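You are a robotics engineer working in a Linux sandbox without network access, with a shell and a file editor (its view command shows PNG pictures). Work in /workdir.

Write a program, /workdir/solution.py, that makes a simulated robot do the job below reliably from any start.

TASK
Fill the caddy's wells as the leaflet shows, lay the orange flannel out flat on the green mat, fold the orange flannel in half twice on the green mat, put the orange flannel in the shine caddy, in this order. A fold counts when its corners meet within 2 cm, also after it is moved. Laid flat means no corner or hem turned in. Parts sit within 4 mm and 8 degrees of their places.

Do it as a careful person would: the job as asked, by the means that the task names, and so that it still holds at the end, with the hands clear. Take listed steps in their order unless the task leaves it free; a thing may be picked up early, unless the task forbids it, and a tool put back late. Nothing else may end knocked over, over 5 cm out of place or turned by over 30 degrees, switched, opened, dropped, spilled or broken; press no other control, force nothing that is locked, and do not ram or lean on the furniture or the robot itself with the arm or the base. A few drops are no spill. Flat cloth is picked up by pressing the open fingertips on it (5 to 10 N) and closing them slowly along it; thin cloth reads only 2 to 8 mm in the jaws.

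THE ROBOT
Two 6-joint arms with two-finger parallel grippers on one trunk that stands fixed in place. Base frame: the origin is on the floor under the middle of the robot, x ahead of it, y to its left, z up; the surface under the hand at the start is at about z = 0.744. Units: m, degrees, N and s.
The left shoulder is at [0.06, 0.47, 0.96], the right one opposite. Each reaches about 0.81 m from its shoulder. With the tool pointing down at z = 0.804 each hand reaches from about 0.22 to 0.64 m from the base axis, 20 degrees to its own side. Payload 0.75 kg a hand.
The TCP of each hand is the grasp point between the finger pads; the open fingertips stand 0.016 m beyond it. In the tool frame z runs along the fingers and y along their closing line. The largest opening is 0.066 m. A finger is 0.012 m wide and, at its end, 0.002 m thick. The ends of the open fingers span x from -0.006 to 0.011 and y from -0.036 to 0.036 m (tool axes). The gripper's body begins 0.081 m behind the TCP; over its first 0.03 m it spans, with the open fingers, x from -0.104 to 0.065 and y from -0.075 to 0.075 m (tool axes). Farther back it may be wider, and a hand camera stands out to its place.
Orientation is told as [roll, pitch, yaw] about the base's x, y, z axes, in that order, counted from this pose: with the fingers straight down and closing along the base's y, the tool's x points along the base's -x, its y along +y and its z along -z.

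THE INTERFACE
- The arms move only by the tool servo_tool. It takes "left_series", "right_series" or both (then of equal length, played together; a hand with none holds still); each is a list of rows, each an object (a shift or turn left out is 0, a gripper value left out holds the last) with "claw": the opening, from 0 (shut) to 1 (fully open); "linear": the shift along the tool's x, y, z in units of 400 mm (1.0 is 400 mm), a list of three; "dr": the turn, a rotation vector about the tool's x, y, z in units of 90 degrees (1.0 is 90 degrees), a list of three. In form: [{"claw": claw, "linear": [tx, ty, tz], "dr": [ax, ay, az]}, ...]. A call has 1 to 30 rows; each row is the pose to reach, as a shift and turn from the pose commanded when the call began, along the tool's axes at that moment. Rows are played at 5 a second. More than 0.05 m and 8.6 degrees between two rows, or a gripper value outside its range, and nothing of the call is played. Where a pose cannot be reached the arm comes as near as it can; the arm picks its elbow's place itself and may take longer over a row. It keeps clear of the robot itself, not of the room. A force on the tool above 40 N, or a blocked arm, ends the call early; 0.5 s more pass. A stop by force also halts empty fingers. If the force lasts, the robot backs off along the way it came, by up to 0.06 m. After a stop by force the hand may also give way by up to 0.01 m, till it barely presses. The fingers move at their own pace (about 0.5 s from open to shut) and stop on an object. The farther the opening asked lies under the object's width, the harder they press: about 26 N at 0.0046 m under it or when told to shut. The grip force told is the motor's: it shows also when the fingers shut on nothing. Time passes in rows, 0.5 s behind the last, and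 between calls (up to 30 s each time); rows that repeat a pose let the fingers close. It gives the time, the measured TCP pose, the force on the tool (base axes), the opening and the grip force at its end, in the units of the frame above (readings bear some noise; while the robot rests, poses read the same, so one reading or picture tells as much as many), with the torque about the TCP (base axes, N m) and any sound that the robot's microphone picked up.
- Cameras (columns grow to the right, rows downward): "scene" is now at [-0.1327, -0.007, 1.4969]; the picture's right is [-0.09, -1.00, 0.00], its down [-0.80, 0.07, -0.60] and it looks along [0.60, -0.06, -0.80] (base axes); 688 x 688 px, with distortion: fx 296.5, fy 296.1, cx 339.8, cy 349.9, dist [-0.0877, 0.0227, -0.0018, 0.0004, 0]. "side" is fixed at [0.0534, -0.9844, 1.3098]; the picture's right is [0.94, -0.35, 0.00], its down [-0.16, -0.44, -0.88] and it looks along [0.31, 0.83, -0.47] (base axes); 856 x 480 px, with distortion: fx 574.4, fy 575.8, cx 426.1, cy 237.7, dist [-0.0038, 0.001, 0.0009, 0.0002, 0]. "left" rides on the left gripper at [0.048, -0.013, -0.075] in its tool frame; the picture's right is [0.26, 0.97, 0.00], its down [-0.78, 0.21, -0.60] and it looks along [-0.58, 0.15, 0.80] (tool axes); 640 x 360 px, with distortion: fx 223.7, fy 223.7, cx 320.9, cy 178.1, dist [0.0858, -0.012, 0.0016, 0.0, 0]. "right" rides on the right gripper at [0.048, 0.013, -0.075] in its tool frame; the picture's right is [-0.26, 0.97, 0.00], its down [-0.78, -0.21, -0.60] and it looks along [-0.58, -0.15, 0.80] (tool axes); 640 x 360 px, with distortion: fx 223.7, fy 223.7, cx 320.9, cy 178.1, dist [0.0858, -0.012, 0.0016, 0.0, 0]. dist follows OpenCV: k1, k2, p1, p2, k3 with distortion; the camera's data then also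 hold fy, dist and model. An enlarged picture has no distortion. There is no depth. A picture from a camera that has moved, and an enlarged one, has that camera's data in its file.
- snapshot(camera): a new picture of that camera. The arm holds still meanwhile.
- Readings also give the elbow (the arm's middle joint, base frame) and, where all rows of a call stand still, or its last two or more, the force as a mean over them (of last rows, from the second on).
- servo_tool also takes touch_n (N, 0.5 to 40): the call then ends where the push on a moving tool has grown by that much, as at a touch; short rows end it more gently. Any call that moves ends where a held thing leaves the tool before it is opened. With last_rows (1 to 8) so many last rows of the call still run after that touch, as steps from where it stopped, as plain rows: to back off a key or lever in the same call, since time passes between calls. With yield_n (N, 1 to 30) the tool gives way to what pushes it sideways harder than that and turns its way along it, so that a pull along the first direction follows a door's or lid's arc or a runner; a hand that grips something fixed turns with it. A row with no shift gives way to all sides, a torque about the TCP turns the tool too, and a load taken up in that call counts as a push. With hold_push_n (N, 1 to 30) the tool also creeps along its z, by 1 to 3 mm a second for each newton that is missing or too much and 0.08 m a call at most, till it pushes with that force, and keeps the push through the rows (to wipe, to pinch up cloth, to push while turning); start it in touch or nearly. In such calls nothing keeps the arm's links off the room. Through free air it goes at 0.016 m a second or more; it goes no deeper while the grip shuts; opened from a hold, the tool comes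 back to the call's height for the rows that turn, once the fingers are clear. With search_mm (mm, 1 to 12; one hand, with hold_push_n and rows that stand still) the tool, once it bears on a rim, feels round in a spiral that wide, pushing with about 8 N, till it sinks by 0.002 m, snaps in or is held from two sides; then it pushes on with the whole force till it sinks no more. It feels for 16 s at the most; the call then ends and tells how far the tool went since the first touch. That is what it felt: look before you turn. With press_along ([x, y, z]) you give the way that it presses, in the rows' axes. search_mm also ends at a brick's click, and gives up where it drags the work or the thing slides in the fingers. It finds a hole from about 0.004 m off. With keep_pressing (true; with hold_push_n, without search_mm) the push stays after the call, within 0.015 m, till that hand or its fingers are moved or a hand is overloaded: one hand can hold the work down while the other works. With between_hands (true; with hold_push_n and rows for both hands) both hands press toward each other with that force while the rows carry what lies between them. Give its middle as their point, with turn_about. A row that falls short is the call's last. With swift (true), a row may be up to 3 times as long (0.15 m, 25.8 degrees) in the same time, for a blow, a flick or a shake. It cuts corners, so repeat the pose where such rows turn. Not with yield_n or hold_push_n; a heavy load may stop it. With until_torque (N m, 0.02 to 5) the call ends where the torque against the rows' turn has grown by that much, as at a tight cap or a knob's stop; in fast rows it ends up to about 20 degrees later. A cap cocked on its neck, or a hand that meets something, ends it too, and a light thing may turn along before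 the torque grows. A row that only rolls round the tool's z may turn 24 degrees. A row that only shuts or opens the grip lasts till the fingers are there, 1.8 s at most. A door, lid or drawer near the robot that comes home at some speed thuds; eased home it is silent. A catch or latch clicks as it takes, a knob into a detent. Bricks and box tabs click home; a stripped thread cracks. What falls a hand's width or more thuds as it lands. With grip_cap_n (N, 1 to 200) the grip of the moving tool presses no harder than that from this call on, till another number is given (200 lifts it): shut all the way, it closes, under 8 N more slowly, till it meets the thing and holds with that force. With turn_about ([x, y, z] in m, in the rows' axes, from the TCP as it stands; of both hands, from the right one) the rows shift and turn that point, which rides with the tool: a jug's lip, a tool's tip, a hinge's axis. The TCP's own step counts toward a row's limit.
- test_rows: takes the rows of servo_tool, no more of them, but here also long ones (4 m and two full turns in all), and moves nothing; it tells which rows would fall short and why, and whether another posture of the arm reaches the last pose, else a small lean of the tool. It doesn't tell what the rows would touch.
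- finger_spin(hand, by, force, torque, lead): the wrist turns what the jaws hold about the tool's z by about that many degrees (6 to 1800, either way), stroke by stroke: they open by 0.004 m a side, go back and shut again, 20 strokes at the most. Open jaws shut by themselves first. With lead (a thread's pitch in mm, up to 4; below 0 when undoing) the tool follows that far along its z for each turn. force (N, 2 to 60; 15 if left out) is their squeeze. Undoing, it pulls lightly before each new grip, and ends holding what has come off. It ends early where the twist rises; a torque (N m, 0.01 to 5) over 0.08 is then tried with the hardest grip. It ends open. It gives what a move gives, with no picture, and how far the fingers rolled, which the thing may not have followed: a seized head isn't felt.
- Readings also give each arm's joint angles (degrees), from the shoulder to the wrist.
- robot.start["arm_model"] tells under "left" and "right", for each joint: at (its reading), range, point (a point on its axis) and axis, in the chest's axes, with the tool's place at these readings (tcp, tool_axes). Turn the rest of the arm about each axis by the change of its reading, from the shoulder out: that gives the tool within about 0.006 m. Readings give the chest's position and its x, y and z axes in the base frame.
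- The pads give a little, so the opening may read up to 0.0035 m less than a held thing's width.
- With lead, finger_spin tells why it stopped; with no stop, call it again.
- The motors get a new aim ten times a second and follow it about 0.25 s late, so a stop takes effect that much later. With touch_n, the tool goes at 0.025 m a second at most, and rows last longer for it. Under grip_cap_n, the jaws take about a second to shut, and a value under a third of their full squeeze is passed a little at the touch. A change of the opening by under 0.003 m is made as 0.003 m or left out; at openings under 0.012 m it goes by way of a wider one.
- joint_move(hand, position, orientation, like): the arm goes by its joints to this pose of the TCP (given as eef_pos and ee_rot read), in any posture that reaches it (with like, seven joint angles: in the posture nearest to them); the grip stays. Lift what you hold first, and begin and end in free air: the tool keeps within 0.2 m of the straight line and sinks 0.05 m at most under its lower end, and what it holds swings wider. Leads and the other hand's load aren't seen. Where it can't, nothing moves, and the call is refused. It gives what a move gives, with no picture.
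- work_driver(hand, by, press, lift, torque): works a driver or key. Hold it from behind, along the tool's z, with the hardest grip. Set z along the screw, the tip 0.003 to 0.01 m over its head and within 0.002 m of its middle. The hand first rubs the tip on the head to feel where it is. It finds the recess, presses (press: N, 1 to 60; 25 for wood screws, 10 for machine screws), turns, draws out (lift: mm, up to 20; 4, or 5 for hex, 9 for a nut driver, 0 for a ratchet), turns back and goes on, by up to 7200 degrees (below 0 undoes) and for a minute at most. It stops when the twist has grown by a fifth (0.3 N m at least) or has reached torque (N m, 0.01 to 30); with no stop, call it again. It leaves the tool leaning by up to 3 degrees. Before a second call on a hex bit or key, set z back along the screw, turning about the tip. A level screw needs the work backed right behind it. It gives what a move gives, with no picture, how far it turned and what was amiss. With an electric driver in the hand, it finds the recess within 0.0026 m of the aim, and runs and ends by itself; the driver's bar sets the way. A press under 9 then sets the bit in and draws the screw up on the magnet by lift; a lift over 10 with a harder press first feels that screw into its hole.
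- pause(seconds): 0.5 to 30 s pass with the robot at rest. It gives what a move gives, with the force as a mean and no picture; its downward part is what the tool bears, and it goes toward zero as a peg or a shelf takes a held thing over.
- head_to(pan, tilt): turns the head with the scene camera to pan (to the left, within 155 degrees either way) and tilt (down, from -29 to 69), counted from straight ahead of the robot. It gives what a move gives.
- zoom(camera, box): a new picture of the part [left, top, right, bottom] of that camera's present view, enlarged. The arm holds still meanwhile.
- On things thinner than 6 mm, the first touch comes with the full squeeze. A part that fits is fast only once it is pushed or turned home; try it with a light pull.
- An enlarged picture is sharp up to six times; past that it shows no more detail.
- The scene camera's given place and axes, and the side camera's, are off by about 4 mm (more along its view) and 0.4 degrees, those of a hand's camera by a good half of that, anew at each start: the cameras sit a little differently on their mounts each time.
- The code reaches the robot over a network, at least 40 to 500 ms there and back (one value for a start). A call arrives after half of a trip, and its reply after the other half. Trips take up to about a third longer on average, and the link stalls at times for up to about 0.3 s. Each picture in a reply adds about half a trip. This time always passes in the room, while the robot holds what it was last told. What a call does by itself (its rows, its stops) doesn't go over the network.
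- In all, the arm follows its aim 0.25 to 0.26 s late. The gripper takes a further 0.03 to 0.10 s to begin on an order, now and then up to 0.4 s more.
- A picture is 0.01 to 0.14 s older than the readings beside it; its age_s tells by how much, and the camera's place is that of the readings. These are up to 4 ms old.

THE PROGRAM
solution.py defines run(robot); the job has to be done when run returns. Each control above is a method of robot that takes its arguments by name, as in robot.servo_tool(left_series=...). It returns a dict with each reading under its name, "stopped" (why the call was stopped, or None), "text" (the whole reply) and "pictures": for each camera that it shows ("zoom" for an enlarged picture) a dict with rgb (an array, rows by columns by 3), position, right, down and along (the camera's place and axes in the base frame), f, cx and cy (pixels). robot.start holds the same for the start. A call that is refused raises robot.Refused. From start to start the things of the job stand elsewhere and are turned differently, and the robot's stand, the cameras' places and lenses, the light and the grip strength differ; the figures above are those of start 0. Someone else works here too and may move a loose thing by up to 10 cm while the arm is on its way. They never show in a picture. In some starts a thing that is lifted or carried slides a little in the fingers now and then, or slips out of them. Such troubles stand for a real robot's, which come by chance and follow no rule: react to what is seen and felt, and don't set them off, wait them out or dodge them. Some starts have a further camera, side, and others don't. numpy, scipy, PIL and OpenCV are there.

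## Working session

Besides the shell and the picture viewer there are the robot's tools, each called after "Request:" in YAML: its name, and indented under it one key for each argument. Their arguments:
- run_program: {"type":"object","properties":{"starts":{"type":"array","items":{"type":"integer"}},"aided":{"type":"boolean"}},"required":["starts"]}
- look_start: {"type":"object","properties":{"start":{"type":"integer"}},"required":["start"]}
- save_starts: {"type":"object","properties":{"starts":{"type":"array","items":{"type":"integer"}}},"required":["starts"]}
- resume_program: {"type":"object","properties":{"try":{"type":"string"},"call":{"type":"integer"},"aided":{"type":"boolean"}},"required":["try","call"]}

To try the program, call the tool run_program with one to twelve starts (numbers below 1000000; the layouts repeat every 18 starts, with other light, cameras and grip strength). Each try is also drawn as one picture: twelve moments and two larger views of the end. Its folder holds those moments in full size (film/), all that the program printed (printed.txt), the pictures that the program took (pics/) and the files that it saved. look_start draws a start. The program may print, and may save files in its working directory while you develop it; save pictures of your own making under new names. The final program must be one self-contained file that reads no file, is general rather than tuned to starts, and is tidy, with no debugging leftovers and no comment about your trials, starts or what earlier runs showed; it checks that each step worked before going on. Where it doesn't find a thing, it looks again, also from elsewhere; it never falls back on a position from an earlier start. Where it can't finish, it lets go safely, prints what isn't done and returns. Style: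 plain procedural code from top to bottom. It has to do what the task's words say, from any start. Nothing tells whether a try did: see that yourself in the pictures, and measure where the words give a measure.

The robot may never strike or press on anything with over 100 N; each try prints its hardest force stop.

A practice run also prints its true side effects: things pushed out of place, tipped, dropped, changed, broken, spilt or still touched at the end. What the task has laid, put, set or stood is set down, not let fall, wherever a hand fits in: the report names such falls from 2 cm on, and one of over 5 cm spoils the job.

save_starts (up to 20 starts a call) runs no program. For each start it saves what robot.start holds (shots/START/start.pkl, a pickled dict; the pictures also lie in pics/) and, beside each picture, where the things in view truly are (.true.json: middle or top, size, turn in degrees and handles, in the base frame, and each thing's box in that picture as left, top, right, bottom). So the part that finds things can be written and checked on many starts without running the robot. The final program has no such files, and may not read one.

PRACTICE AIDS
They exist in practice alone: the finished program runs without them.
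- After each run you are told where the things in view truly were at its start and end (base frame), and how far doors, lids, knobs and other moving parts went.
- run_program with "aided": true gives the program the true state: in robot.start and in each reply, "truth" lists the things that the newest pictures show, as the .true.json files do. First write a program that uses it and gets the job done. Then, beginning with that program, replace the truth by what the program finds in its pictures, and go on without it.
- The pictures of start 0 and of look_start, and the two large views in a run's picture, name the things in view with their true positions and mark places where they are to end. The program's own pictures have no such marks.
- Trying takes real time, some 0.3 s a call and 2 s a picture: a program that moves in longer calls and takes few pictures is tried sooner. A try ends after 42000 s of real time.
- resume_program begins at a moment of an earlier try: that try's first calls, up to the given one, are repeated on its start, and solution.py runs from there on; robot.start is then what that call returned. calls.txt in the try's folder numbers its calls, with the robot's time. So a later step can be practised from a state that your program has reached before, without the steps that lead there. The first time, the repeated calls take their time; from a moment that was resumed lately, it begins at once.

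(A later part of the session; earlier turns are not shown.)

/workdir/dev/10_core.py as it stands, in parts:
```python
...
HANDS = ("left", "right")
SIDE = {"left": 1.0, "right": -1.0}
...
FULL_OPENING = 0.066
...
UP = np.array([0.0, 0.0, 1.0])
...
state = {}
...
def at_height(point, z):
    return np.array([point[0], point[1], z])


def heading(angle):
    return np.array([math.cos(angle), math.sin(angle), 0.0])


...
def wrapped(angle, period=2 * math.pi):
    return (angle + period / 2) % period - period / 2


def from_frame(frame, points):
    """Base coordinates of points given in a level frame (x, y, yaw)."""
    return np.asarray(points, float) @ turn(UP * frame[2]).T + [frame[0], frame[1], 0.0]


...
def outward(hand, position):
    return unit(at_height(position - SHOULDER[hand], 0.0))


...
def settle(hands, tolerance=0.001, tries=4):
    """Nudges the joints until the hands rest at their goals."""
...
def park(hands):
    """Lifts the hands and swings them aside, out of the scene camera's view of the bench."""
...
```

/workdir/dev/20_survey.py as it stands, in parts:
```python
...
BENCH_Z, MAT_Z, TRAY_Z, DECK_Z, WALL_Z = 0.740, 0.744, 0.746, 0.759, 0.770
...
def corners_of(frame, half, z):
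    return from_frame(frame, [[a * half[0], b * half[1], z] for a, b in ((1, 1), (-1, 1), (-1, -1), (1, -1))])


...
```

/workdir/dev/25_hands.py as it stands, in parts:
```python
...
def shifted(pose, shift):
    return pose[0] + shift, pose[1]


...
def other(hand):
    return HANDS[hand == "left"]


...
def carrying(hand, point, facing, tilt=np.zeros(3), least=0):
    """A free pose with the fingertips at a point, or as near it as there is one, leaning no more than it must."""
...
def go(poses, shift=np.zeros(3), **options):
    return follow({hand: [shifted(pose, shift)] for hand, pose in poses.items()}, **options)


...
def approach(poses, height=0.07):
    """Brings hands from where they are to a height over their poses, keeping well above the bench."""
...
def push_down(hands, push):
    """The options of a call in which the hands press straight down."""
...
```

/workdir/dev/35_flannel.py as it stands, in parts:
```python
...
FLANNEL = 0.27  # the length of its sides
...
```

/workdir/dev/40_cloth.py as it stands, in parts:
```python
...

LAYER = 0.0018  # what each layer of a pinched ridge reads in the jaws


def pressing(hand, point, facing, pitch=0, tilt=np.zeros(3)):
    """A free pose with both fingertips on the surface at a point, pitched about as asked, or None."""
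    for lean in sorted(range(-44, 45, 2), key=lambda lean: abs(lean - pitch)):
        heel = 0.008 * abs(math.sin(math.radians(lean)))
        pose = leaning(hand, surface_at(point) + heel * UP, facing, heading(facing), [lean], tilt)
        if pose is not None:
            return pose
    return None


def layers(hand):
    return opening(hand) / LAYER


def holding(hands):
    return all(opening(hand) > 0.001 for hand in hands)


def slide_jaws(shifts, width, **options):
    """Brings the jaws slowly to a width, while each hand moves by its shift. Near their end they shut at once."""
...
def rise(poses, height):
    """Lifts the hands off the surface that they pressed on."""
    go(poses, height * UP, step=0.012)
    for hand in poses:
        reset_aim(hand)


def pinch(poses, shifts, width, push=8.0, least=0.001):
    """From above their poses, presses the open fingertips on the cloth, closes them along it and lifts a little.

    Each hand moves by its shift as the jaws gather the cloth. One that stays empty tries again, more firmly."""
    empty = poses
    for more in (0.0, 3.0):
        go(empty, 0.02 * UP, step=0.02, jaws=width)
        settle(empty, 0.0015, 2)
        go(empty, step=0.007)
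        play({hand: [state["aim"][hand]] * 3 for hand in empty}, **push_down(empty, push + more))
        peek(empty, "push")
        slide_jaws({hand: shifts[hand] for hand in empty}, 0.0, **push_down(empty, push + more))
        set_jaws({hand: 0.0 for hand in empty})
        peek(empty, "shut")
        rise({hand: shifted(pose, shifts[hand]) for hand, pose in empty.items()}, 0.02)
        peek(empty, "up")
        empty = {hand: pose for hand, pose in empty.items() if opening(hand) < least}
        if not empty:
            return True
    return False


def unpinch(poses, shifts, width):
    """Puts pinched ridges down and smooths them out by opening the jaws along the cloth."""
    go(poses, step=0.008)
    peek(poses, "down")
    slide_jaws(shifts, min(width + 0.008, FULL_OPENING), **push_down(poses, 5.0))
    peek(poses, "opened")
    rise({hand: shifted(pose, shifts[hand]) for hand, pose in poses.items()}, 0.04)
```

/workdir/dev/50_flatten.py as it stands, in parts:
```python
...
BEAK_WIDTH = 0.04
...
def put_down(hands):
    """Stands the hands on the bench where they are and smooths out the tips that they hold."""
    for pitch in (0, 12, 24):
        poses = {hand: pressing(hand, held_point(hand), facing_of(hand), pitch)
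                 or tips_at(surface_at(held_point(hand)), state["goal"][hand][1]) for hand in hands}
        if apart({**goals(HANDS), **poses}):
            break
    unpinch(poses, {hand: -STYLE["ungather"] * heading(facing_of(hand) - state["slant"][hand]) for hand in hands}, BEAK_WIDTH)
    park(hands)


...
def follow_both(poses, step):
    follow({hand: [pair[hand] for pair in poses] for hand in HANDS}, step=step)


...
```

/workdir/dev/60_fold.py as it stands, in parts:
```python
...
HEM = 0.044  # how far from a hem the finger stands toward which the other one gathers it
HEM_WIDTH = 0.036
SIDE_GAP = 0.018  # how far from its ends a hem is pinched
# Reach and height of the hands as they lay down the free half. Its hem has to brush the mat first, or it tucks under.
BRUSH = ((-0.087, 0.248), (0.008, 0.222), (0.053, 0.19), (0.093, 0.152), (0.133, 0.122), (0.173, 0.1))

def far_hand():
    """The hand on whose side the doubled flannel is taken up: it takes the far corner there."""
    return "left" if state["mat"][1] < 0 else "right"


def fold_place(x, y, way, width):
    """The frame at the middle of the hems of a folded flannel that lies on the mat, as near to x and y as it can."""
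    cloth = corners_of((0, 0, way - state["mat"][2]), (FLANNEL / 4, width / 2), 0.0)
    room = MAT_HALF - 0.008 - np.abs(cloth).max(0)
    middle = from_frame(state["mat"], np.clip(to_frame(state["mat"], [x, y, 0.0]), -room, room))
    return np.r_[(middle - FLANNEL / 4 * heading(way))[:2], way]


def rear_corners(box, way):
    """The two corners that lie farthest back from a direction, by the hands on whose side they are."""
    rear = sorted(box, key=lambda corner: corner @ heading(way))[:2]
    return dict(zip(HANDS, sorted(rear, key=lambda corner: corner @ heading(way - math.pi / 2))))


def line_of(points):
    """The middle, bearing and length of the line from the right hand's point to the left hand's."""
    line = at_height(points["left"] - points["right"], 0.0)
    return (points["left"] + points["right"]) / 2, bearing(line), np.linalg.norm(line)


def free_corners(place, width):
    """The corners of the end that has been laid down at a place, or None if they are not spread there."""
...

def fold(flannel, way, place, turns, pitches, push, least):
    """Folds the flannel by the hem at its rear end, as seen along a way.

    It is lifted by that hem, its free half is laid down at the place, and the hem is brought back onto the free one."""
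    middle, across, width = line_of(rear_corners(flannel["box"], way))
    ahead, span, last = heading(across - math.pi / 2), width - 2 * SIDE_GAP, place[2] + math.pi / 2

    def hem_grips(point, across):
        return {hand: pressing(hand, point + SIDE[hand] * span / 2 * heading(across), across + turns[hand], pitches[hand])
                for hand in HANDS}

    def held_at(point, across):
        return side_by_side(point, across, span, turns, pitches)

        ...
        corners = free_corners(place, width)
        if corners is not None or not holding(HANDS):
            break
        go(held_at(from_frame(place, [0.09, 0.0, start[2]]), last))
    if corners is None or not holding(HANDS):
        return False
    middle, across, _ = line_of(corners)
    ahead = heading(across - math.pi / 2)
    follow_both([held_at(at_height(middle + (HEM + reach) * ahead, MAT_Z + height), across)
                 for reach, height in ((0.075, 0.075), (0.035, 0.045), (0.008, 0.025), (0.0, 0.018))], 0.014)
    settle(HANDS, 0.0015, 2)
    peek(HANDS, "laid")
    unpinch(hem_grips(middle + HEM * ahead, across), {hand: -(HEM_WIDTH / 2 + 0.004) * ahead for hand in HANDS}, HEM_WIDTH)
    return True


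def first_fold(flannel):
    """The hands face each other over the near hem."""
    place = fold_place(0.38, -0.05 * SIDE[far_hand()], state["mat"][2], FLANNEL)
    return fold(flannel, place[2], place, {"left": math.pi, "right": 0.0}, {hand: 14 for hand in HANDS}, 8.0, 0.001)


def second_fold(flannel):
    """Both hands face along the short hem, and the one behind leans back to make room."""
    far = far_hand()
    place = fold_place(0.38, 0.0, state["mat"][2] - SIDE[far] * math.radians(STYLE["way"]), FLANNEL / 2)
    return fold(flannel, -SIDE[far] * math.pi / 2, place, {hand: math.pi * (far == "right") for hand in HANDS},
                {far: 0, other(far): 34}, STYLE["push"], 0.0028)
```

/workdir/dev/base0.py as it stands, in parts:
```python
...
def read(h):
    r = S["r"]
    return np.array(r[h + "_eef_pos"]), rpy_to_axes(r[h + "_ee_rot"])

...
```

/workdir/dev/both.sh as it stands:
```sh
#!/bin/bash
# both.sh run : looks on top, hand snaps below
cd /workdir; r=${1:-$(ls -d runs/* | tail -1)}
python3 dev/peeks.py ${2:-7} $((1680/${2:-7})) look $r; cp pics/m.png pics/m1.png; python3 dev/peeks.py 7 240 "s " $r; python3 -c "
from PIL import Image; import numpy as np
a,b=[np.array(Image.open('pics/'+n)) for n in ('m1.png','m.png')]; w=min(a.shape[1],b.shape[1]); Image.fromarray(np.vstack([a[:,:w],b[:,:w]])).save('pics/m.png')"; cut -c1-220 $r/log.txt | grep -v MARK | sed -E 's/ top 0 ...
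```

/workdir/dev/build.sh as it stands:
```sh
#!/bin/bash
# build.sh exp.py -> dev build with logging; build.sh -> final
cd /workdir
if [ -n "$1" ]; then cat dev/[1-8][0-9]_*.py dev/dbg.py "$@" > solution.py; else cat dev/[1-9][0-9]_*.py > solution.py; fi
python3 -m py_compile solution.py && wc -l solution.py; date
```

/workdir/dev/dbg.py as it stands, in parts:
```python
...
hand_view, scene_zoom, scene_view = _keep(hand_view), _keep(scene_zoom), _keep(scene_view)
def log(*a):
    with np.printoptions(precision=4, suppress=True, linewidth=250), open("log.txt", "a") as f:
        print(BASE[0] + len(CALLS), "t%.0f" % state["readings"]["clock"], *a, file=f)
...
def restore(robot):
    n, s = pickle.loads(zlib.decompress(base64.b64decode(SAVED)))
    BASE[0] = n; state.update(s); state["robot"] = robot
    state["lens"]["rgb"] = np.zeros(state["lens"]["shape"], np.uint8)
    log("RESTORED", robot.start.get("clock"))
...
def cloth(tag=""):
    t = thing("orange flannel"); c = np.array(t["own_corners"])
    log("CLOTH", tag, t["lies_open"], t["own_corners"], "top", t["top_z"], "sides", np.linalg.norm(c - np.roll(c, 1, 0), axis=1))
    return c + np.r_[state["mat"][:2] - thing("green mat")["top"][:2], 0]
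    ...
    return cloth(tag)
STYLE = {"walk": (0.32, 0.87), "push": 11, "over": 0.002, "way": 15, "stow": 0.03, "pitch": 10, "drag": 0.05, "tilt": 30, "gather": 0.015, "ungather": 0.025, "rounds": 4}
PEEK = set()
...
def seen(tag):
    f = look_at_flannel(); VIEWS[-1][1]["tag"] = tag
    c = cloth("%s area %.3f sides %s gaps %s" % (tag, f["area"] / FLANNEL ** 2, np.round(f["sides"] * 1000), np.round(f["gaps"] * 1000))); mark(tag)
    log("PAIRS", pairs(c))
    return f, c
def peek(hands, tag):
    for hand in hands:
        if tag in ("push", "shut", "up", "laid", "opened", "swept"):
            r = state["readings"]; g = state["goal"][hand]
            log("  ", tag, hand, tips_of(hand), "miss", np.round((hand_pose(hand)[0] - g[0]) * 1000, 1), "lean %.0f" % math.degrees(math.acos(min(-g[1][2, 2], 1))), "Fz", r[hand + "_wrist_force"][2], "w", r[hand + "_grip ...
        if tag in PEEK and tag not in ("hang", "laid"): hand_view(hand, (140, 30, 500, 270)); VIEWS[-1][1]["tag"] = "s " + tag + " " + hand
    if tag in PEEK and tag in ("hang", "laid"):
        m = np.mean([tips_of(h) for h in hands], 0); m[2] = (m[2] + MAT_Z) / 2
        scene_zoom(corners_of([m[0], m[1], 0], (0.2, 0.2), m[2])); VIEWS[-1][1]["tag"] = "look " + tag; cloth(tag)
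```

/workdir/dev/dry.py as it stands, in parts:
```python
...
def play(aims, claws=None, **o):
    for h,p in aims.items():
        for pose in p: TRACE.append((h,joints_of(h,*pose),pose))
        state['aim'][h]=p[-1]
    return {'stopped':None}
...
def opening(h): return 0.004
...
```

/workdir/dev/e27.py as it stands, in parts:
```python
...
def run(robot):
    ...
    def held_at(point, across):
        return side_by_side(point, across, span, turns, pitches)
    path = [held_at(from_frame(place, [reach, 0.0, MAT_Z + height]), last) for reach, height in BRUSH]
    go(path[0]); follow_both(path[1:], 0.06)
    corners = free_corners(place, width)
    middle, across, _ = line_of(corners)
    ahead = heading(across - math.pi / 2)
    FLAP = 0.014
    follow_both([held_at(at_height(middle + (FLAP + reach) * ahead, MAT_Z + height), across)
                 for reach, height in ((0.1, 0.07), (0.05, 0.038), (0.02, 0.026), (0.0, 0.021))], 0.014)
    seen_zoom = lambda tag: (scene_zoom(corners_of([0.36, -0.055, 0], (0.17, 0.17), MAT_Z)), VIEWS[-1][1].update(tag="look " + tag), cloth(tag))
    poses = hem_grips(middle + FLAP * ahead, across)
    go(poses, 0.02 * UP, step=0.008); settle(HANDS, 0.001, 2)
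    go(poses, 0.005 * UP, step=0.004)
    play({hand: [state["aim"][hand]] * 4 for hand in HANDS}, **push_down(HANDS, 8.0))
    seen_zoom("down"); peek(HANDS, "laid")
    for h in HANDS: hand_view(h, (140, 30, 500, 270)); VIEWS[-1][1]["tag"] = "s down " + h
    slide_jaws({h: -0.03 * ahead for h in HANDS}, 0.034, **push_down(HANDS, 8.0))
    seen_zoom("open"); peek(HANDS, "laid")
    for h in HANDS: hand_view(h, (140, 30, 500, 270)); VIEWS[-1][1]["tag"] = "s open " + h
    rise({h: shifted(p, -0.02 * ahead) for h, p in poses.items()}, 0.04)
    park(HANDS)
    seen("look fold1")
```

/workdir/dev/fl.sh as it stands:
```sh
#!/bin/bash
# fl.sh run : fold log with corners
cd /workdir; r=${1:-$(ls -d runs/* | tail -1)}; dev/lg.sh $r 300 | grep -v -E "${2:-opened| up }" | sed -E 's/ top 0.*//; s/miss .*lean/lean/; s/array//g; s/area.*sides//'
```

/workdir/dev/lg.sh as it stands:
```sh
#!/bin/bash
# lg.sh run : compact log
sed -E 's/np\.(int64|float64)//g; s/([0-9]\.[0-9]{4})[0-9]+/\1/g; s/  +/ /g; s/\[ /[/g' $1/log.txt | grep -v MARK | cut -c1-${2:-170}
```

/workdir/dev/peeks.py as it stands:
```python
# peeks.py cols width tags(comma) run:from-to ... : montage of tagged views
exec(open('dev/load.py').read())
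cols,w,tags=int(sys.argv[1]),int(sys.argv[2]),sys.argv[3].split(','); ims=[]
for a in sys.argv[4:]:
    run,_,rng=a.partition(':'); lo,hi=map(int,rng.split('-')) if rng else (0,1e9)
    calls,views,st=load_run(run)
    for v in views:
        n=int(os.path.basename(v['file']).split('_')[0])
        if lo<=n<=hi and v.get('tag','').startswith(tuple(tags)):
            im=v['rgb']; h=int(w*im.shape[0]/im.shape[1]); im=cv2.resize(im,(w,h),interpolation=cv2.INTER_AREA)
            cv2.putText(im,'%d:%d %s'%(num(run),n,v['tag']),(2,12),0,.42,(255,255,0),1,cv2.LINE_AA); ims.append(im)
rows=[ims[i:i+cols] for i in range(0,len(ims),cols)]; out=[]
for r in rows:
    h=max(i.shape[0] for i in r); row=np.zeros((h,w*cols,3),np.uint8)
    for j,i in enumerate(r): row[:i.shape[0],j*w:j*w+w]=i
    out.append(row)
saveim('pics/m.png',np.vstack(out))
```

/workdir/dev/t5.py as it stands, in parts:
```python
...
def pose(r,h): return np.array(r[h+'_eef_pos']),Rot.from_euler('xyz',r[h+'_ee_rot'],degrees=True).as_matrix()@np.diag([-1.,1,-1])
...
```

View /workdir/pics/m.png

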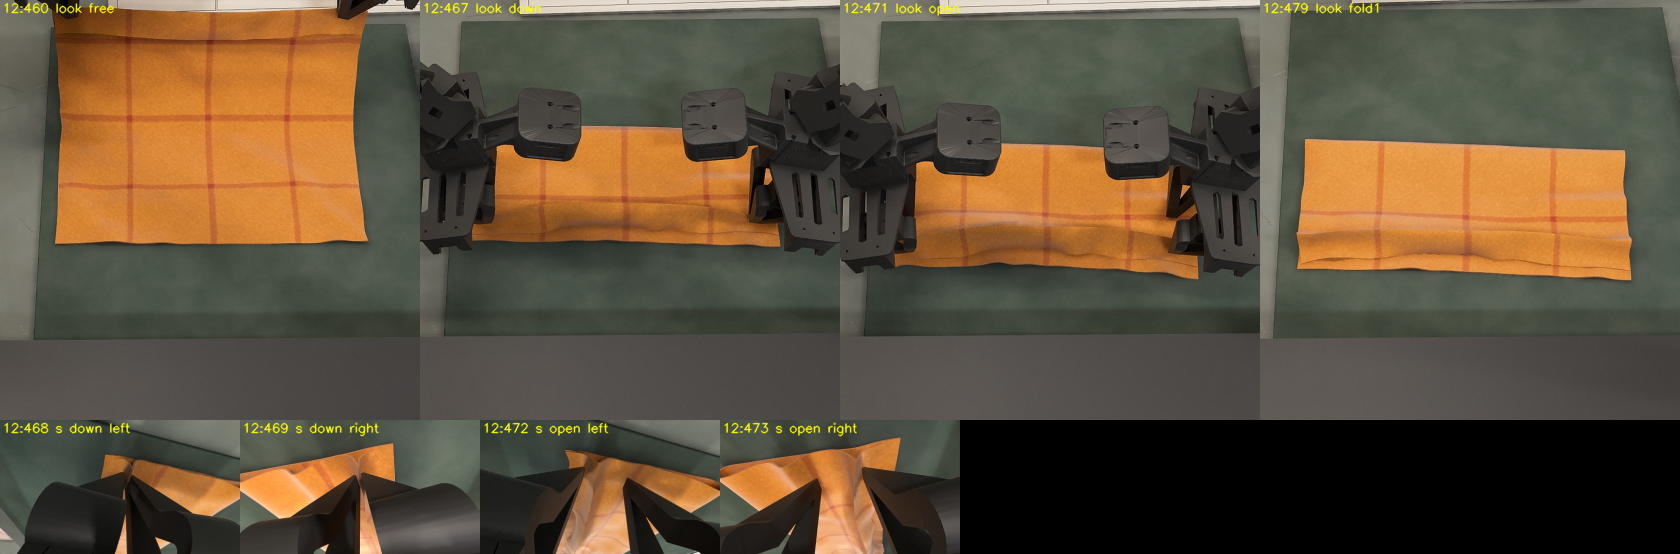

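```bash
cd /workdir
python3 - <<'E'
s=open('dev/60_fold.py').read()
old=s[s.index('    follow_both([held_at(at_height(middle + (HEM + reach)'):s.index('def first_fold')]
new='''    follow_both([held_at(at_height(middle + (FLAP + reach) * ahead, MAT_Z + height), across)
                 for reach, height in ((0.1, 0.07), (0.05, 0.038), (0.02, 0.026), (0.0, 0.021))], 0.014)
    poses = hem_grips(middle + FLAP * ahead, across, STYLE["roll"] * ahead)
    go(poses, 0.02 * UP, step=0.008)
    settle(HANDS, 0.001, 2)
    peek(HANDS, "laid")
    unpinch(poses, {hand: -STYLE["out"] * ahead for hand in HANDS}, STYLE["open"], 8.0)
    return True


'''
s=s.replace(old,new)
s=s.replace("    def hem_grips(point, across):\n        return {hand: pressing(hand, point + SIDE[hand] * span / 2 * heading(across), across + turns[hand], pitches[hand])\n                for hand in HANDS}",
"    def hem_grips(point, across, tilt=np.zeros(3)):\n        return {hand: pressing(hand, point + SIDE[hand] * span / 2 * heading(across), across + turns[hand], pitches[hand], tilt)\n                for hand in HANDS}")
s=s.replace("SIDE_GAP = 0.018","FLAP = 0.012  # how far a pinched hem then sticks out of the jaws\nSIDE_GAP = 0.018")
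s=s.replace("STYLE[\"push\"], 0.0028)","STYLE[\"push\"], 0.0035)").replace("8.0, 0.001)","8.0, 0.0017)")
open('dev/60_fold.py','w').write(s)
s=open('dev/40_cloth.py').read()
s=s.replace('''def layers(hand):
    return opening(hand) / LAYER
''','''def thickness(hand):
    """What the shut jaws hold, with what their squeeze takes away."""
    return opening(hand) + 0.000022 * state["readings"][hand + "_finger_force"]
''').replace('''LAYER = 0.0018  # what each layer of a pinched ridge reads in the jaws


''','')
s=s.replace("push=8.0, least=0.001)","push=8.0, least=0.0017)").replace("if opening(hand) < least","if thickness(hand) < least")
s=s.replace('''def unpinch(poses, shifts, width):''','''def unpinch(poses, shifts, width, push):''').replace('''    go(poses, step=0.008)
    peek(poses, "down")
    slide_jaws(shifts, min(width + 0.008, FULL_OPENING), **push_down(poses, 5.0))''','''    go(poses, 0.004 * UP, step=0.006)
    play({hand: [state["aim"][hand]] * 4 for hand in poses}, **push_down(poses, push))
    peek(poses, "down")
    slide_jaws(shifts, width, **push_down(poses, push))''').replace("rise({hand: shifted(pose, shifts[hand]) for hand, pose in poses.items()}, 0.04)","rise({hand: shifted(pose, 0.7 * shifts[hand]) for hand, pose in poses.items()}, 0.04)")
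open('dev/40_cloth.py','w').write(s)
s=open('dev/50_flatten.py').read()
s=s.replace("for hand in hands}, BEAK_WIDTH)\n    park","for hand in hands}, BEAK_WIDTH + 0.008, 5.0)\n    park")
open('dev/50_flatten.py','w').write(s)
s=open('dev/dbg.py').read()
s=s.replace('STYLE = {','STYLE = {"roll": 3, "out": 0.028, "open": 0.04, ').replace('if tag in PEEK and tag in ("hang", "laid"):','if tag in ("down", "opened") and "both" in PEEK:\n        state["lens"] = state["lens"]; scene_zoom(corners_of([0.38, 0, 0], (0.01, 0.01), MAT_Z)); cloth(tag)\n    if tag in PEEK and tag in ("hang", "laid"):')
open('dev/dbg.py','w').write(s)
E
cat > dev/e28.py <<'E'

@guarded
def run(robot):
    restore(robot)
    f, c = seen("look")
    PEEK.update(["up", "hang", "laid", "both"])
    assert second_fold(f); park(HANDS)
    f, c = seen("look fold2")
E
python3 dev/resume.py runs/049_start12 "look fold1"; dev/build.sh dev/_state.py dev/e28.py
```

```text
call 424 clock 731.3
1997 solution.py
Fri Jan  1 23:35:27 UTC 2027
```

Request:
resume_program:
  try: "049_start12"
  call: 424
  aided: true

```text
start 12: the program ran to its end; ended at 765 s after 25 calls; force stops 0; side effects: flannel is still touched; picture: runs/050_start12/film.png
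truly, at the start (base frame, m): wax tin middle [0.24, 0.217, 0.753], turned 143.0 degrees; dauber middle [0.265, 0.424, 0.779], turned 169.0 degrees; cream jar middle [0.317, 0.267, 0.764], turned -90.0 degrees; edge dye bottle middle [0.333, 0.174, 0.777], turned -100.0 degrees; orange flannel middle [0.496, 0.279, 0.756], its own corners [[0.525, 0.268, 0.741], [0.498, 0.177, 0.741], [0.547, 0.194, 0.744], [0.43, 0.31, 0.741]], 29% lying open; green mat top [0.395, -0.085, 0.744], turned -90.0 degrees; caddy top [0.425, -0.41, 0.746], turned -90.0 degrees; steel shank middle [0.33, 0.523, 0.76], turned 0.0 degrees; heel dowel middle [0.423, 0.525, 0.769], turned 0.0 degrees; heel dowel middle [0.468, 0.525, 0.769], turned 0.0 degrees; cork filler middle [0.397, 0.586, 0.76], turned 0.0 degrees; rubber top piece middle [0.294, 0.585, 0.762], turned 0.0 degrees
truly, at the end (base frame, m): wax tin middle [0.28, -0.327, 0.759], turned 19.0 degrees; dauber middle [0.28, -0.39, 0.785], turned 131.0 degrees; cream jar middle [0.279, -0.447, 0.77], turned 111.0 degrees; edge dye bottle middle [0.279, -0.505, 0.783], turned 118.0 degrees; orange flannel middle [0.343, -0.052, 0.752], its own corners [[0.287, 0.044, 0.771], [0.29, 0.04, 0.753], [0.266, -0.173, 0.747], [0.268, -0.171, 0.749]], 40% lying open; green mat top [0.395, -0.085, 0.744], turned -90.0 degrees; caddy top [0.424, -0.41, 0.746], turned -90.0 degrees; leaflet middle [0.684, -0.172, 0.873], turned -89.0 degrees; shine caddy middle [0.384, -0.41, 0.756], turned -90.0 degrees
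Traceback (most recent call last):
  File "solution.py", line 1941, in run
    f(robot)
    ~^^^^^^^
  File "solution.py", line 1996, in run
    assert second_fold(f); park(HANDS)
           ~~~~~~~~~~~^^^
AssertionError
```

```bash
cd /workdir && R=$(ls -d runs/* | tail -1); dev/both.sh $R 5 >/dev/null; dev/fl.sh $R " up |REFUSED|File|~|CLOTH 0"
```

```text
424 t731 RESTORED 732.0
426 t731 CLOTH look  [279. 130. 279. 129.] gaps [1. 3. 1. 0.] 0.47 [[0.289, 0.074, 0.747], [0.284, 0.078, 0.745], [0.27, -0.196, 0.747], [0.278, -0.196, 0.749]]
426 t731 PAIRS [7. 8. 270. 271. 274. 274.]
432 t744 push left [0.3987 0.0498 0.749 ] lean 0 Fz 14.3 w 0.0359 1.3
432 t744 push right [0.3069 0.0621 0.7523] lean 34 Fz 12.1 w 0.0343 0.0
434 t749 shut left [0.402 0.0357 0.7489] lean 0 Fz 12.9 w 0.0026 4.3
434 t749 shut right [0.3112 0.0551 0.7521] lean 34 Fz 11.8 w 0.0041 12.5
444 t759 push left [0.4019 0.0491 0.7484] lean 0 Fz 16.0 w 0.0355 0.1
446 t762 shut left [0.4038 0.0479 0.7487] lean 1 Fz 14.8 w 0.0019 32.7
449 t764 Traceback (most recent call last):
 f(robot)
 assert second_fold(f); park(HANDS)
AssertionError
```

View /workdir/pics/m.png

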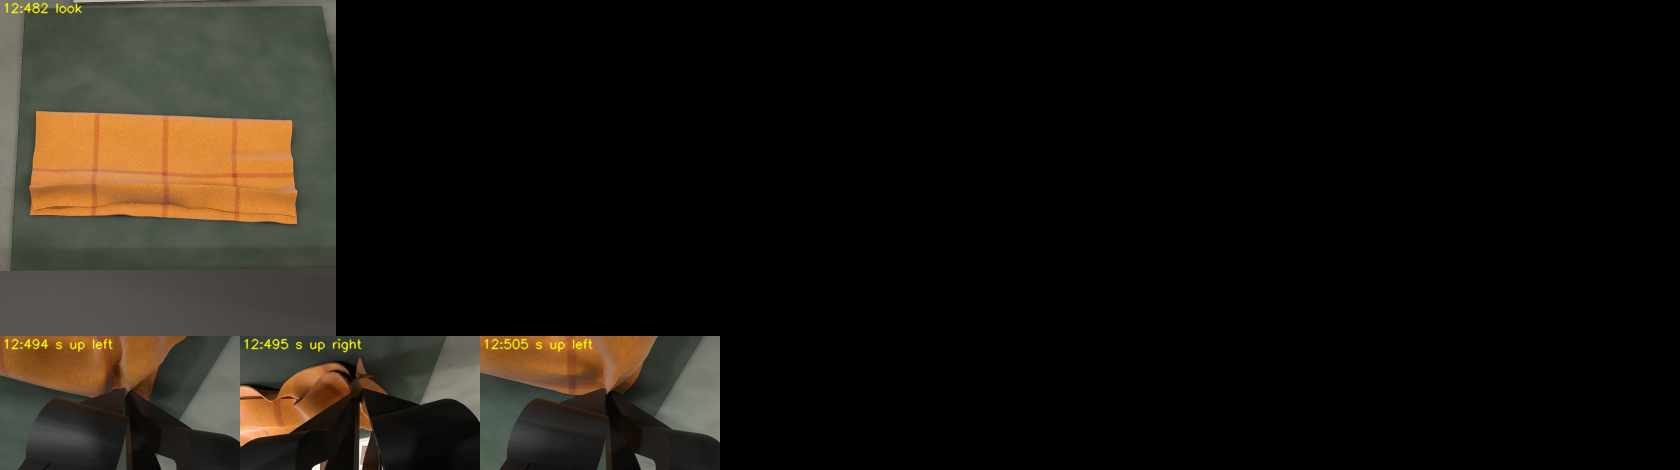

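```bash
cd /workdir && python3 - <<'E'
s=open('dev/40_cloth.py').read()
s=s.replace("push=8.0, least=0.0017)","push=8.0, doubled=())").replace("if thickness(hand) < least","if thickness(hand) < (0.0035 if hand in doubled else 0.0017)")
s=s.replace('''        go(empty, 0.02 * UP, step=0.02, jaws=width)
        settle(empty, 0.0015, 2)
        go(empty, step=0.007)
''','''        go(empty, 0.025 * UP, step=0.02, jaws=width)
        go(empty, 0.012 * UP, step=0.007)
        settle(empty, 0.0015, 2)
        peek(empty, "swept")
        go(empty, 0.003 * UP, step=0.005)
        peek(empty, "swept")
''')
open('dev/40_cloth.py','w').write(s)
s=open('dev/60_fold.py').read()
s=s.replace("push, least)","push, doubled)").replace("8.0, 0.0017)","8.0, [])").replace('STYLE["push"], 0.0035)','STYLE["push"], [other(far)])')
open('dev/60_fold.py','w').write(s)
E
dev/build.sh dev/_state.py dev/e28.py
```

```text
2000 solution.py
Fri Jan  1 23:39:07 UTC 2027
```

Request:
resume_program:
  try: "049_start12"
  call: 424
  aided: true

```text
start 12: the program ran to its end; ended at 769 s after 27 calls; force stops 0; side effects: flannel is still touched; picture: runs/051_start12/film.png
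truly, at the start (base frame, m): wax tin middle [0.24, 0.217, 0.753], turned 143.0 degrees; dauber middle [0.265, 0.424, 0.779], turned 169.0 degrees; cream jar middle [0.317, 0.267, 0.764], turned -90.0 degrees; edge dye bottle middle [0.333, 0.174, 0.777], turned -100.0 degrees; orange flannel middle [0.496, 0.279, 0.756], its own corners [[0.525, 0.268, 0.741], [0.498, 0.177, 0.741], [0.547, 0.194, 0.744], [0.43, 0.31, 0.741]], 29% lying open; green mat top [0.395, -0.085, 0.744], turned -90.0 degrees; caddy top [0.425, -0.41, 0.746], turned -90.0 degrees; steel shank middle [0.33, 0.523, 0.76], turned 0.0 degrees; heel dowel middle [0.423, 0.525, 0.769], turned 0.0 degrees; heel dowel middle [0.468, 0.525, 0.769], turned 0.0 degrees; cork filler middle [0.397, 0.586, 0.76], turned 0.0 degrees; rubber top piece middle [0.294, 0.585, 0.762], turned 0.0 degrees
truly, at the end (base frame, m): wax tin middle [0.28, -0.327, 0.759], turned 19.0 degrees; dauber middle [0.28, -0.39, 0.785], turned 131.0 degrees; cream jar middle [0.279, -0.447, 0.77], turned 111.0 degrees; edge dye bottle middle [0.279, -0.505, 0.783], turned 118.0 degrees; orange flannel middle [0.338, -0.052, 0.752], its own corners [[0.288, 0.035, 0.762], [0.304, 0.079, 0.746], [0.255, -0.17, 0.749], [0.249, -0.157, 0.745]], 42% lying open; green mat top [0.395, -0.085, 0.744], turned -90.0 degrees; caddy top [0.424, -0.41, 0.746], turned -90.0 degrees; leaflet middle [0.684, -0.172, 0.873], turned -89.0 degrees; shine caddy middle [0.384, -0.41, 0.756], turned -90.0 degrees
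Traceback (most recent call last):
  File "solution.py", line 1944, in run
    f(robot)
    ~^^^^^^^
  File "solution.py", line 1999, in run
    assert second_fold(f); park(HANDS)
           ~~~~~~~~~~~^^^
AssertionError
```

```bash
cd /workdir && R=$(ls -d runs/* | tail -1); dev/both.sh $R 5 >/dev/null; grep -v -E "REFUSED|File|~|CLOTH  0|MARK" $R/log.txt | sed -E 's/ top [01].*//; s/area.*sides//'
```

```text
424 t731 RESTORED 732.0
426 t731 CLOTH look  [279. 130. 279. 129.] gaps [1. 3. 1. 0.] 0.47 [[0.289, 0.074, 0.747], [0.284, 0.078, 0.745], [0.27, -0.196, 0.747], [0.278, -0.196, 0.749]]
426 t731 PAIRS [  7.   8. 270. 271. 274. 274.]
431 t744    swept left [0.3978 0.0521 0.7559] miss [ 0.2 -0.2 -0.1] lean 0 Fz 2.4 w 0.0355 0.2
431 t744    swept right [0.3027 0.0552 0.7596] miss [-0.7 -1.6 -0.9] lean 34 Fz -5.4 w 0.0343 0.1
432 t745    swept left [0.3983 0.051  0.7494] miss [ 0.7 -1.3  2.4] lean 0 Fz 4.0 w 0.0355 0.3
432 t745    swept right [0.3038 0.0589 0.7545] miss [0.4 2.  3. ] lean 34 Fz 4.0 w 0.0343 0.1
433 t746    push left [0.4011 0.0481 0.749 ] miss [ 3.3 -3.9  2. ] lean 0 Fz 12.2 w 0.0359 1.2
433 t746    push right [0.3079 0.0635 0.7522] miss [4.3 6.4 0.7] lean 34 Fz 10.4 w 0.0343 0.5
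435 t750    shut left [0.4037 0.0318 0.7489] miss [  5.9 -20.2   2. ] lean 0 Fz 14.0 w 0.0032 5.9
435 t750    shut right [0.3119 0.057  0.7522] miss [ 8.1 -0.9  0.5] lean 34 Fz 10.6 w 0.0043 5.2
438 t754    up left [0.3955 0.0329 0.7594] miss [-1.   0.5 -4.6] lean 0 Fz -0.2 w 0.0015 33.3
439 t754    up right [0.3069 0.0345 0.7673] miss [ 4.4 -2.3 -1.2] lean 34 Fz -4.9 w 0.002 32.5
444 t759    swept right [0.3033 0.0576 0.761 ] miss [-0.1  0.8  0.5] lean 34 Fz -3.0 w 0.0364 0.1
445 t760    swept right [0.3042 0.0588 0.7536] miss [0.7 1.9 2.1] lean 34 Fz 3.8 w 0.0364 0.0
446 t762    push right [0.307  0.065  0.7524] miss [3.3 7.8 0.8] lean 34 Fz 12.7 w 0.036 0.9
448 t766    shut right [0.3065 0.0582 0.7521] miss [2.6 0.3 0.3] lean 34 Fz 12.7 w 0.0024 32.6
450 t769    up right [0.3021 0.0368 0.7673] miss [-0.4 -0.1 -1.2] lean 34 Fz -5.2 w 0.0024 33.1
451 t769 Traceback (most recent call last):
    f(robot)
    assert second_fold(f); park(HANDS)
AssertionError
```

View /workdir/pics/m.png

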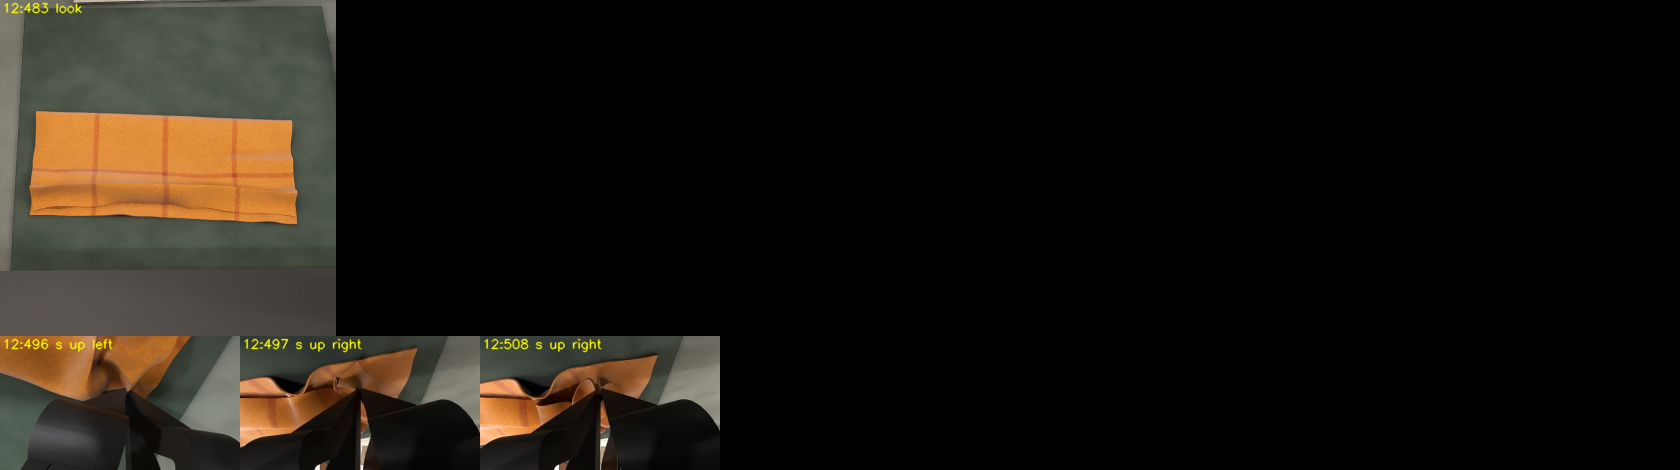

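```bash
cd /workdir && cp dev/60_fold.py dev/old_fold4.py
python3 - <<'E'
s=open('dev/60_fold.py').read()
i=s.index('def fold(flannel')
s=s[:i]+'''def fold(flannel, way, place, hands):
    """Folds the flannel by the hem at its rear end, as seen along a way: both hands at its ends, or one at its middle.

    It is lifted by that hem, its free half is laid down at the place, and the hem is brought back onto the free one."""
    middle, across, width = line_of(rear_corners(flannel["box"], way))
    ahead, last, both = heading(across - math.pi / 2), place[2] + math.pi / 2, len(hands) == 2
    offsets = {hand: SIDE[hand] * (width / 2 - SIDE_GAP) if both else STYLE["off"] for hand in hands}
    turns, pitch = {"left": math.pi, "right": 0.0}, 14 * both

    def hem_grips(point, across, tilt=np.zeros(3)):
        return {hand: pressing(hand, point + offsets[hand] * heading(across), across + turns[hand], pitch, tilt) for hand in hands}

    def held_at(point, across):
        return {hand: carrying(hand, point + offsets[hand] * heading(across), across + turns[hand],
                               pitch * heading(across + turns[hand])) for hand in hands}

    poses = hem_grips(middle + (STYLE["hem"] - STYLE["jaws"] / 2) * ahead, across)
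    approach({hand: shifted(poses[hand], 0.15 * offsets[hand] * heading(across)) for hand in hands})
    if not pinch(poses, {hand: STYLE["over"] * ahead for hand in hands}, STYLE["jaws"], *((8.0, ()) if both else (STYLE["push"], hands))):
        return False
    lifted, start = middle + 0.11 * ahead, from_frame(place, [-0.06, 0.0, MAT_Z + 0.27])
    follow_all([held_at(at_height(lifted, MAT_Z + 0.17), across)]
               + [held_at(at_height(lifted + share * (start - lifted), start[2]), across + share * wrapped(last - across))
                  for share in np.linspace(0, 1, 5)], 0.025)
    for lower in (0.0, 0.007, -0.005, 0.014):
        path = [held_at(from_frame(place, [reach, 0.0, MAT_Z + height - lower * (reach < 0.1)]), last) for reach, height in BRUSH]
        follow_all([held_at(start, last), path[0]], 0.025)
        peek(hands, "hang")
        follow_all(path[1:], 0.06)
        corners = free_corners(place, width)
        if corners is not None or not holding(hands):
            break
        go(held_at(from_frame(place, [0.09, 0.0, start[2]]), last))
    if corners is None or not holding(hands):
        return False
    middle, across, _ = line_of(corners)
    ahead = heading(across - math.pi / 2)
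    follow_all([held_at(at_height(middle + (FLAP + reach) * ahead, MAT_Z + height), across)
                for reach, height in ((0.1, 0.07), (0.05, 0.038), (0.02, 0.026), (0.0, 0.021))], 0.014)
    poses = hem_grips(middle + FLAP * ahead, across, STYLE["roll"] * ahead)
    go(poses, 0.02 * UP, step=0.008)
    settle(hands, 0.001, 2)
    peek(hands, "laid")
    unpinch(poses, {hand: -STYLE["out"] * ahead for hand in hands}, STYLE["open"], 8.0)
    return True


def first_fold(flannel):
    place = fold_place(0.40, 0.0, state["mat"][2], FLANNEL)
    return fold(flannel, place[2], place, HANDS)


def second_fold(flannel):
    place = fold_place(0.40, -0.1, state["mat"][2], FLANNEL / 2)
    return fold(flannel, math.pi / 2, place, ["right"])
'''
s=s[:s.index('def far_hand')]+s[s.index('def fold_place'):]
open('dev/60_fold.py','w').write(s)
s=open('dev/50_flatten.py').read()
s=s.replace("follow_both","follow_all").replace("for hand in HANDS}, step=step)","for hand in poses[0]}, step=step)")
open('dev/50_flatten.py','w').write(s)
s=open('dev/40_cloth.py').read()
s=s.replace('''    empty = poses
''','''    poses = empty = {hand: shifted(pose, -DRIFT * push * outward(hand, pose[0])) for hand, pose in poses.items()}
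''').replace('''        peek(empty, "swept")
''','').replace('''def pressing(''','''DRIFT = 0.0005  # how far each newton that presses the fingertips down takes them outward


def pressing(''')
open('dev/40_cloth.py','w').write(s)
s=open('dev/dbg.py').read()
s=s.replace('"over": 0.002','"over": 0.02, "off": 0.0, "hem": 0.046, "jaws": 0.036').replace('"push": 11','"push": 13')
open('dev/dbg.py','w').write(s)
E
sed -i 's/PEEK.update(\["up", "hang", "laid", "both"\])/PEEK.update(["push", "up", "hang", "laid", "both"])/' dev/e28.py; dev/build.sh dev/_state.py dev/e28.py
cat > dev/sh.sh <<'E'
#!/bin/bash
# sh.sh [cols] [exclude] : montage and log of the last run
cd /workdir; R=$(ls -d runs/* | tail -1); dev/both.sh $R ${1:-6} >/dev/null; grep -v -E "REFUSED|File|~|CLOTH  0|MARK|RESTORED${2:+|$2}" $R/log.txt | sed -E 's/ top [01].*//; s/area.*sides//; s/^[0-9]+ t[0-9]+ +//; s/0\.([0-9])/.\1/g; s/  +/ /g'
E
chmod +x dev/sh.sh
```

```text
1994 solution.py
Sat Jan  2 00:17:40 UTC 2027
```

Request:
resume_program:
  try: "049_start12"
  call: 424
  aided: true

```text
start 12: the program ran to its end; ended at 808 s after 49 calls; force stops 0; side effects: flannel is still touched; picture: runs/052_start12/film.png
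truly, at the start (base frame, m): wax tin middle [0.24, 0.217, 0.753], turned 143.0 degrees; dauber middle [0.265, 0.424, 0.779], turned 169.0 degrees; cream jar middle [0.317, 0.267, 0.764], turned -90.0 degrees; edge dye bottle middle [0.333, 0.174, 0.777], turned -100.0 degrees; orange flannel middle [0.496, 0.279, 0.756], its own corners [[0.525, 0.268, 0.741], [0.498, 0.177, 0.741], [0.547, 0.194, 0.744], [0.43, 0.31, 0.741]], 29% lying open; green mat top [0.395, -0.085, 0.744], turned -90.0 degrees; caddy top [0.425, -0.41, 0.746], turned -90.0 degrees; steel shank middle [0.33, 0.523, 0.76], turned 0.0 degrees; heel dowel middle [0.423, 0.525, 0.769], turned 0.0 degrees; heel dowel middle [0.468, 0.525, 0.769], turned 0.0 degrees; cork filler middle [0.397, 0.586, 0.76], turned 0.0 degrees; rubber top piece middle [0.294, 0.585, 0.762], turned 0.0 degrees
truly, at the end (base frame, m): wax tin middle [0.28, -0.327, 0.759], turned 19.0 degrees; dauber middle [0.28, -0.39, 0.785], turned 131.0 degrees; cream jar middle [0.279, -0.447, 0.77], turned 111.0 degrees; edge dye bottle middle [0.279, -0.505, 0.783], turned 118.0 degrees; orange flannel middle [0.424, -0.096, 0.903], its own corners [[0.467, -0.022, 0.789], [0.398, -0.043, 0.764], [0.39, -0.071, 1.006], [0.391, -0.062, 1.022]], 9% lying open; green mat top [0.395, -0.085, 0.744], turned -90.0 degrees; caddy top [0.424, -0.41, 0.746], turned -90.0 degrees; rubber top piece middle [0.294, 0.585, 0.762], turned 0.0 degrees; dark heel lift middle [0.294, 0.673, 0.761], turned 0.0 degrees; dark heel lift middle [0.394, 0.673, 0.761], turned 0.0 degrees; cork filler middle [0.397, 0.586, 0.76], turned 0.0 degrees; steel shank middle [0.33, 0.523, 0.76], turned 0.0 degrees; parts board middle [0.395, 0.665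, 0.756], turned -90.0 degrees; heel dowel middle [0.423, 0.525, 0.769], turned 0.0 degrees; leaflet middle [0.684, -0.172, 0.873], turned -89.0 degrees; leather sole middle [0.395, 0.773, 0.768], turned 0.0 degrees
Traceback (most recent call last):
  File "solution.py", line 1938, in run
    f(robot)
    ~^^^^^^^
  File "solution.py", line 1993, in run
    assert second_fold(f); park(HANDS)
           ~~~~~~~~~~~^^^
AssertionError
```

```bash
cd /workdir && dev/sh.sh 6
```

```text
CLOTH look [279. 130. 279. 129.] gaps [1. 3. 1. 0.] .47 [[.289, .074, .747], [.284, .078, .745], [.27, -.196, .747], [.278, -.196, .749]]
PAIRS [ 7. 8. 270. 271. 274. 274.]
push right [ .3331 -.1741 .7485] miss [-.2 .2 1.5] lean 0 Fz 18.6 w .0347 1.9
shut right [ .3377 -.1593 .7488] miss [ 4.3 15.1 1.7] lean 0 Fz 14.6 w .0034 7.5
up right [ .336 -.151 .767] miss [1.7 3.4 2.9] lean 0 Fz -4.0 w .0026 4.3
push right [ .3349 -.1738 .7478] miss [1.5 .6 .7] lean 0 Fz 2.5 w .0352 .0
shut right [ .3392 -.1592 .7478] miss [ 5.8 15.2 .8] lean 0 Fz 17.7 w .0031 33.1
up right [ .3362 -.153 .7662] miss [1.8 1.5 2.2] lean 0 Fz -4.8 w .0031 33.0
CLOTH hang .11 [[.229, -.026, .762], [.244, -.044, .745], [.211, -.076, .98], [.209, -.07, .998]]
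FREE [-.0201 .0206 -.0151 -.0542] gap .001 [.065 .066 .069] true [ .0135 .1085 -.0258 .0536 .1421 .0318 .1401 .0359]
CLOTH hang .1 [[.281, -.026, .754], [.195, -.055, .741], [.214, -.069, .976], [.216, -.06, .993]]
FREE [-.0228 .0215 -.0188 -.0554] gap .001 [.064 .065 .07 ] true [ .0085 .1075 -.0298 .0537 .1431 .0308 .1411 .0358]
CLOTH hang .08 [[.283, -.012, .772], [.234, -.042, .745], [.214, -.07, .987], [.214, -.061, 1.004]]
FREE [-.0171 .0289 -.0232 -.0556] gap .007 [.063 .068 .077] true [ .0115 .1085 -.0258 .0546 .1431 .0308 .1411 .0358]
CLOTH hang .11 [[.256, -.007, .753], [.201, -.061, .741], [.212, -.073, .965], [.212, -.065, .983]]
FREE [-.0157 .0283 -.0157 -.0537] gap .003 [.064 .065 .072] true [ .0175 .1094 -.0218 .0566 .1441 .0298 .1431 .0348]
Traceback (most recent call last):
AssertionError
```

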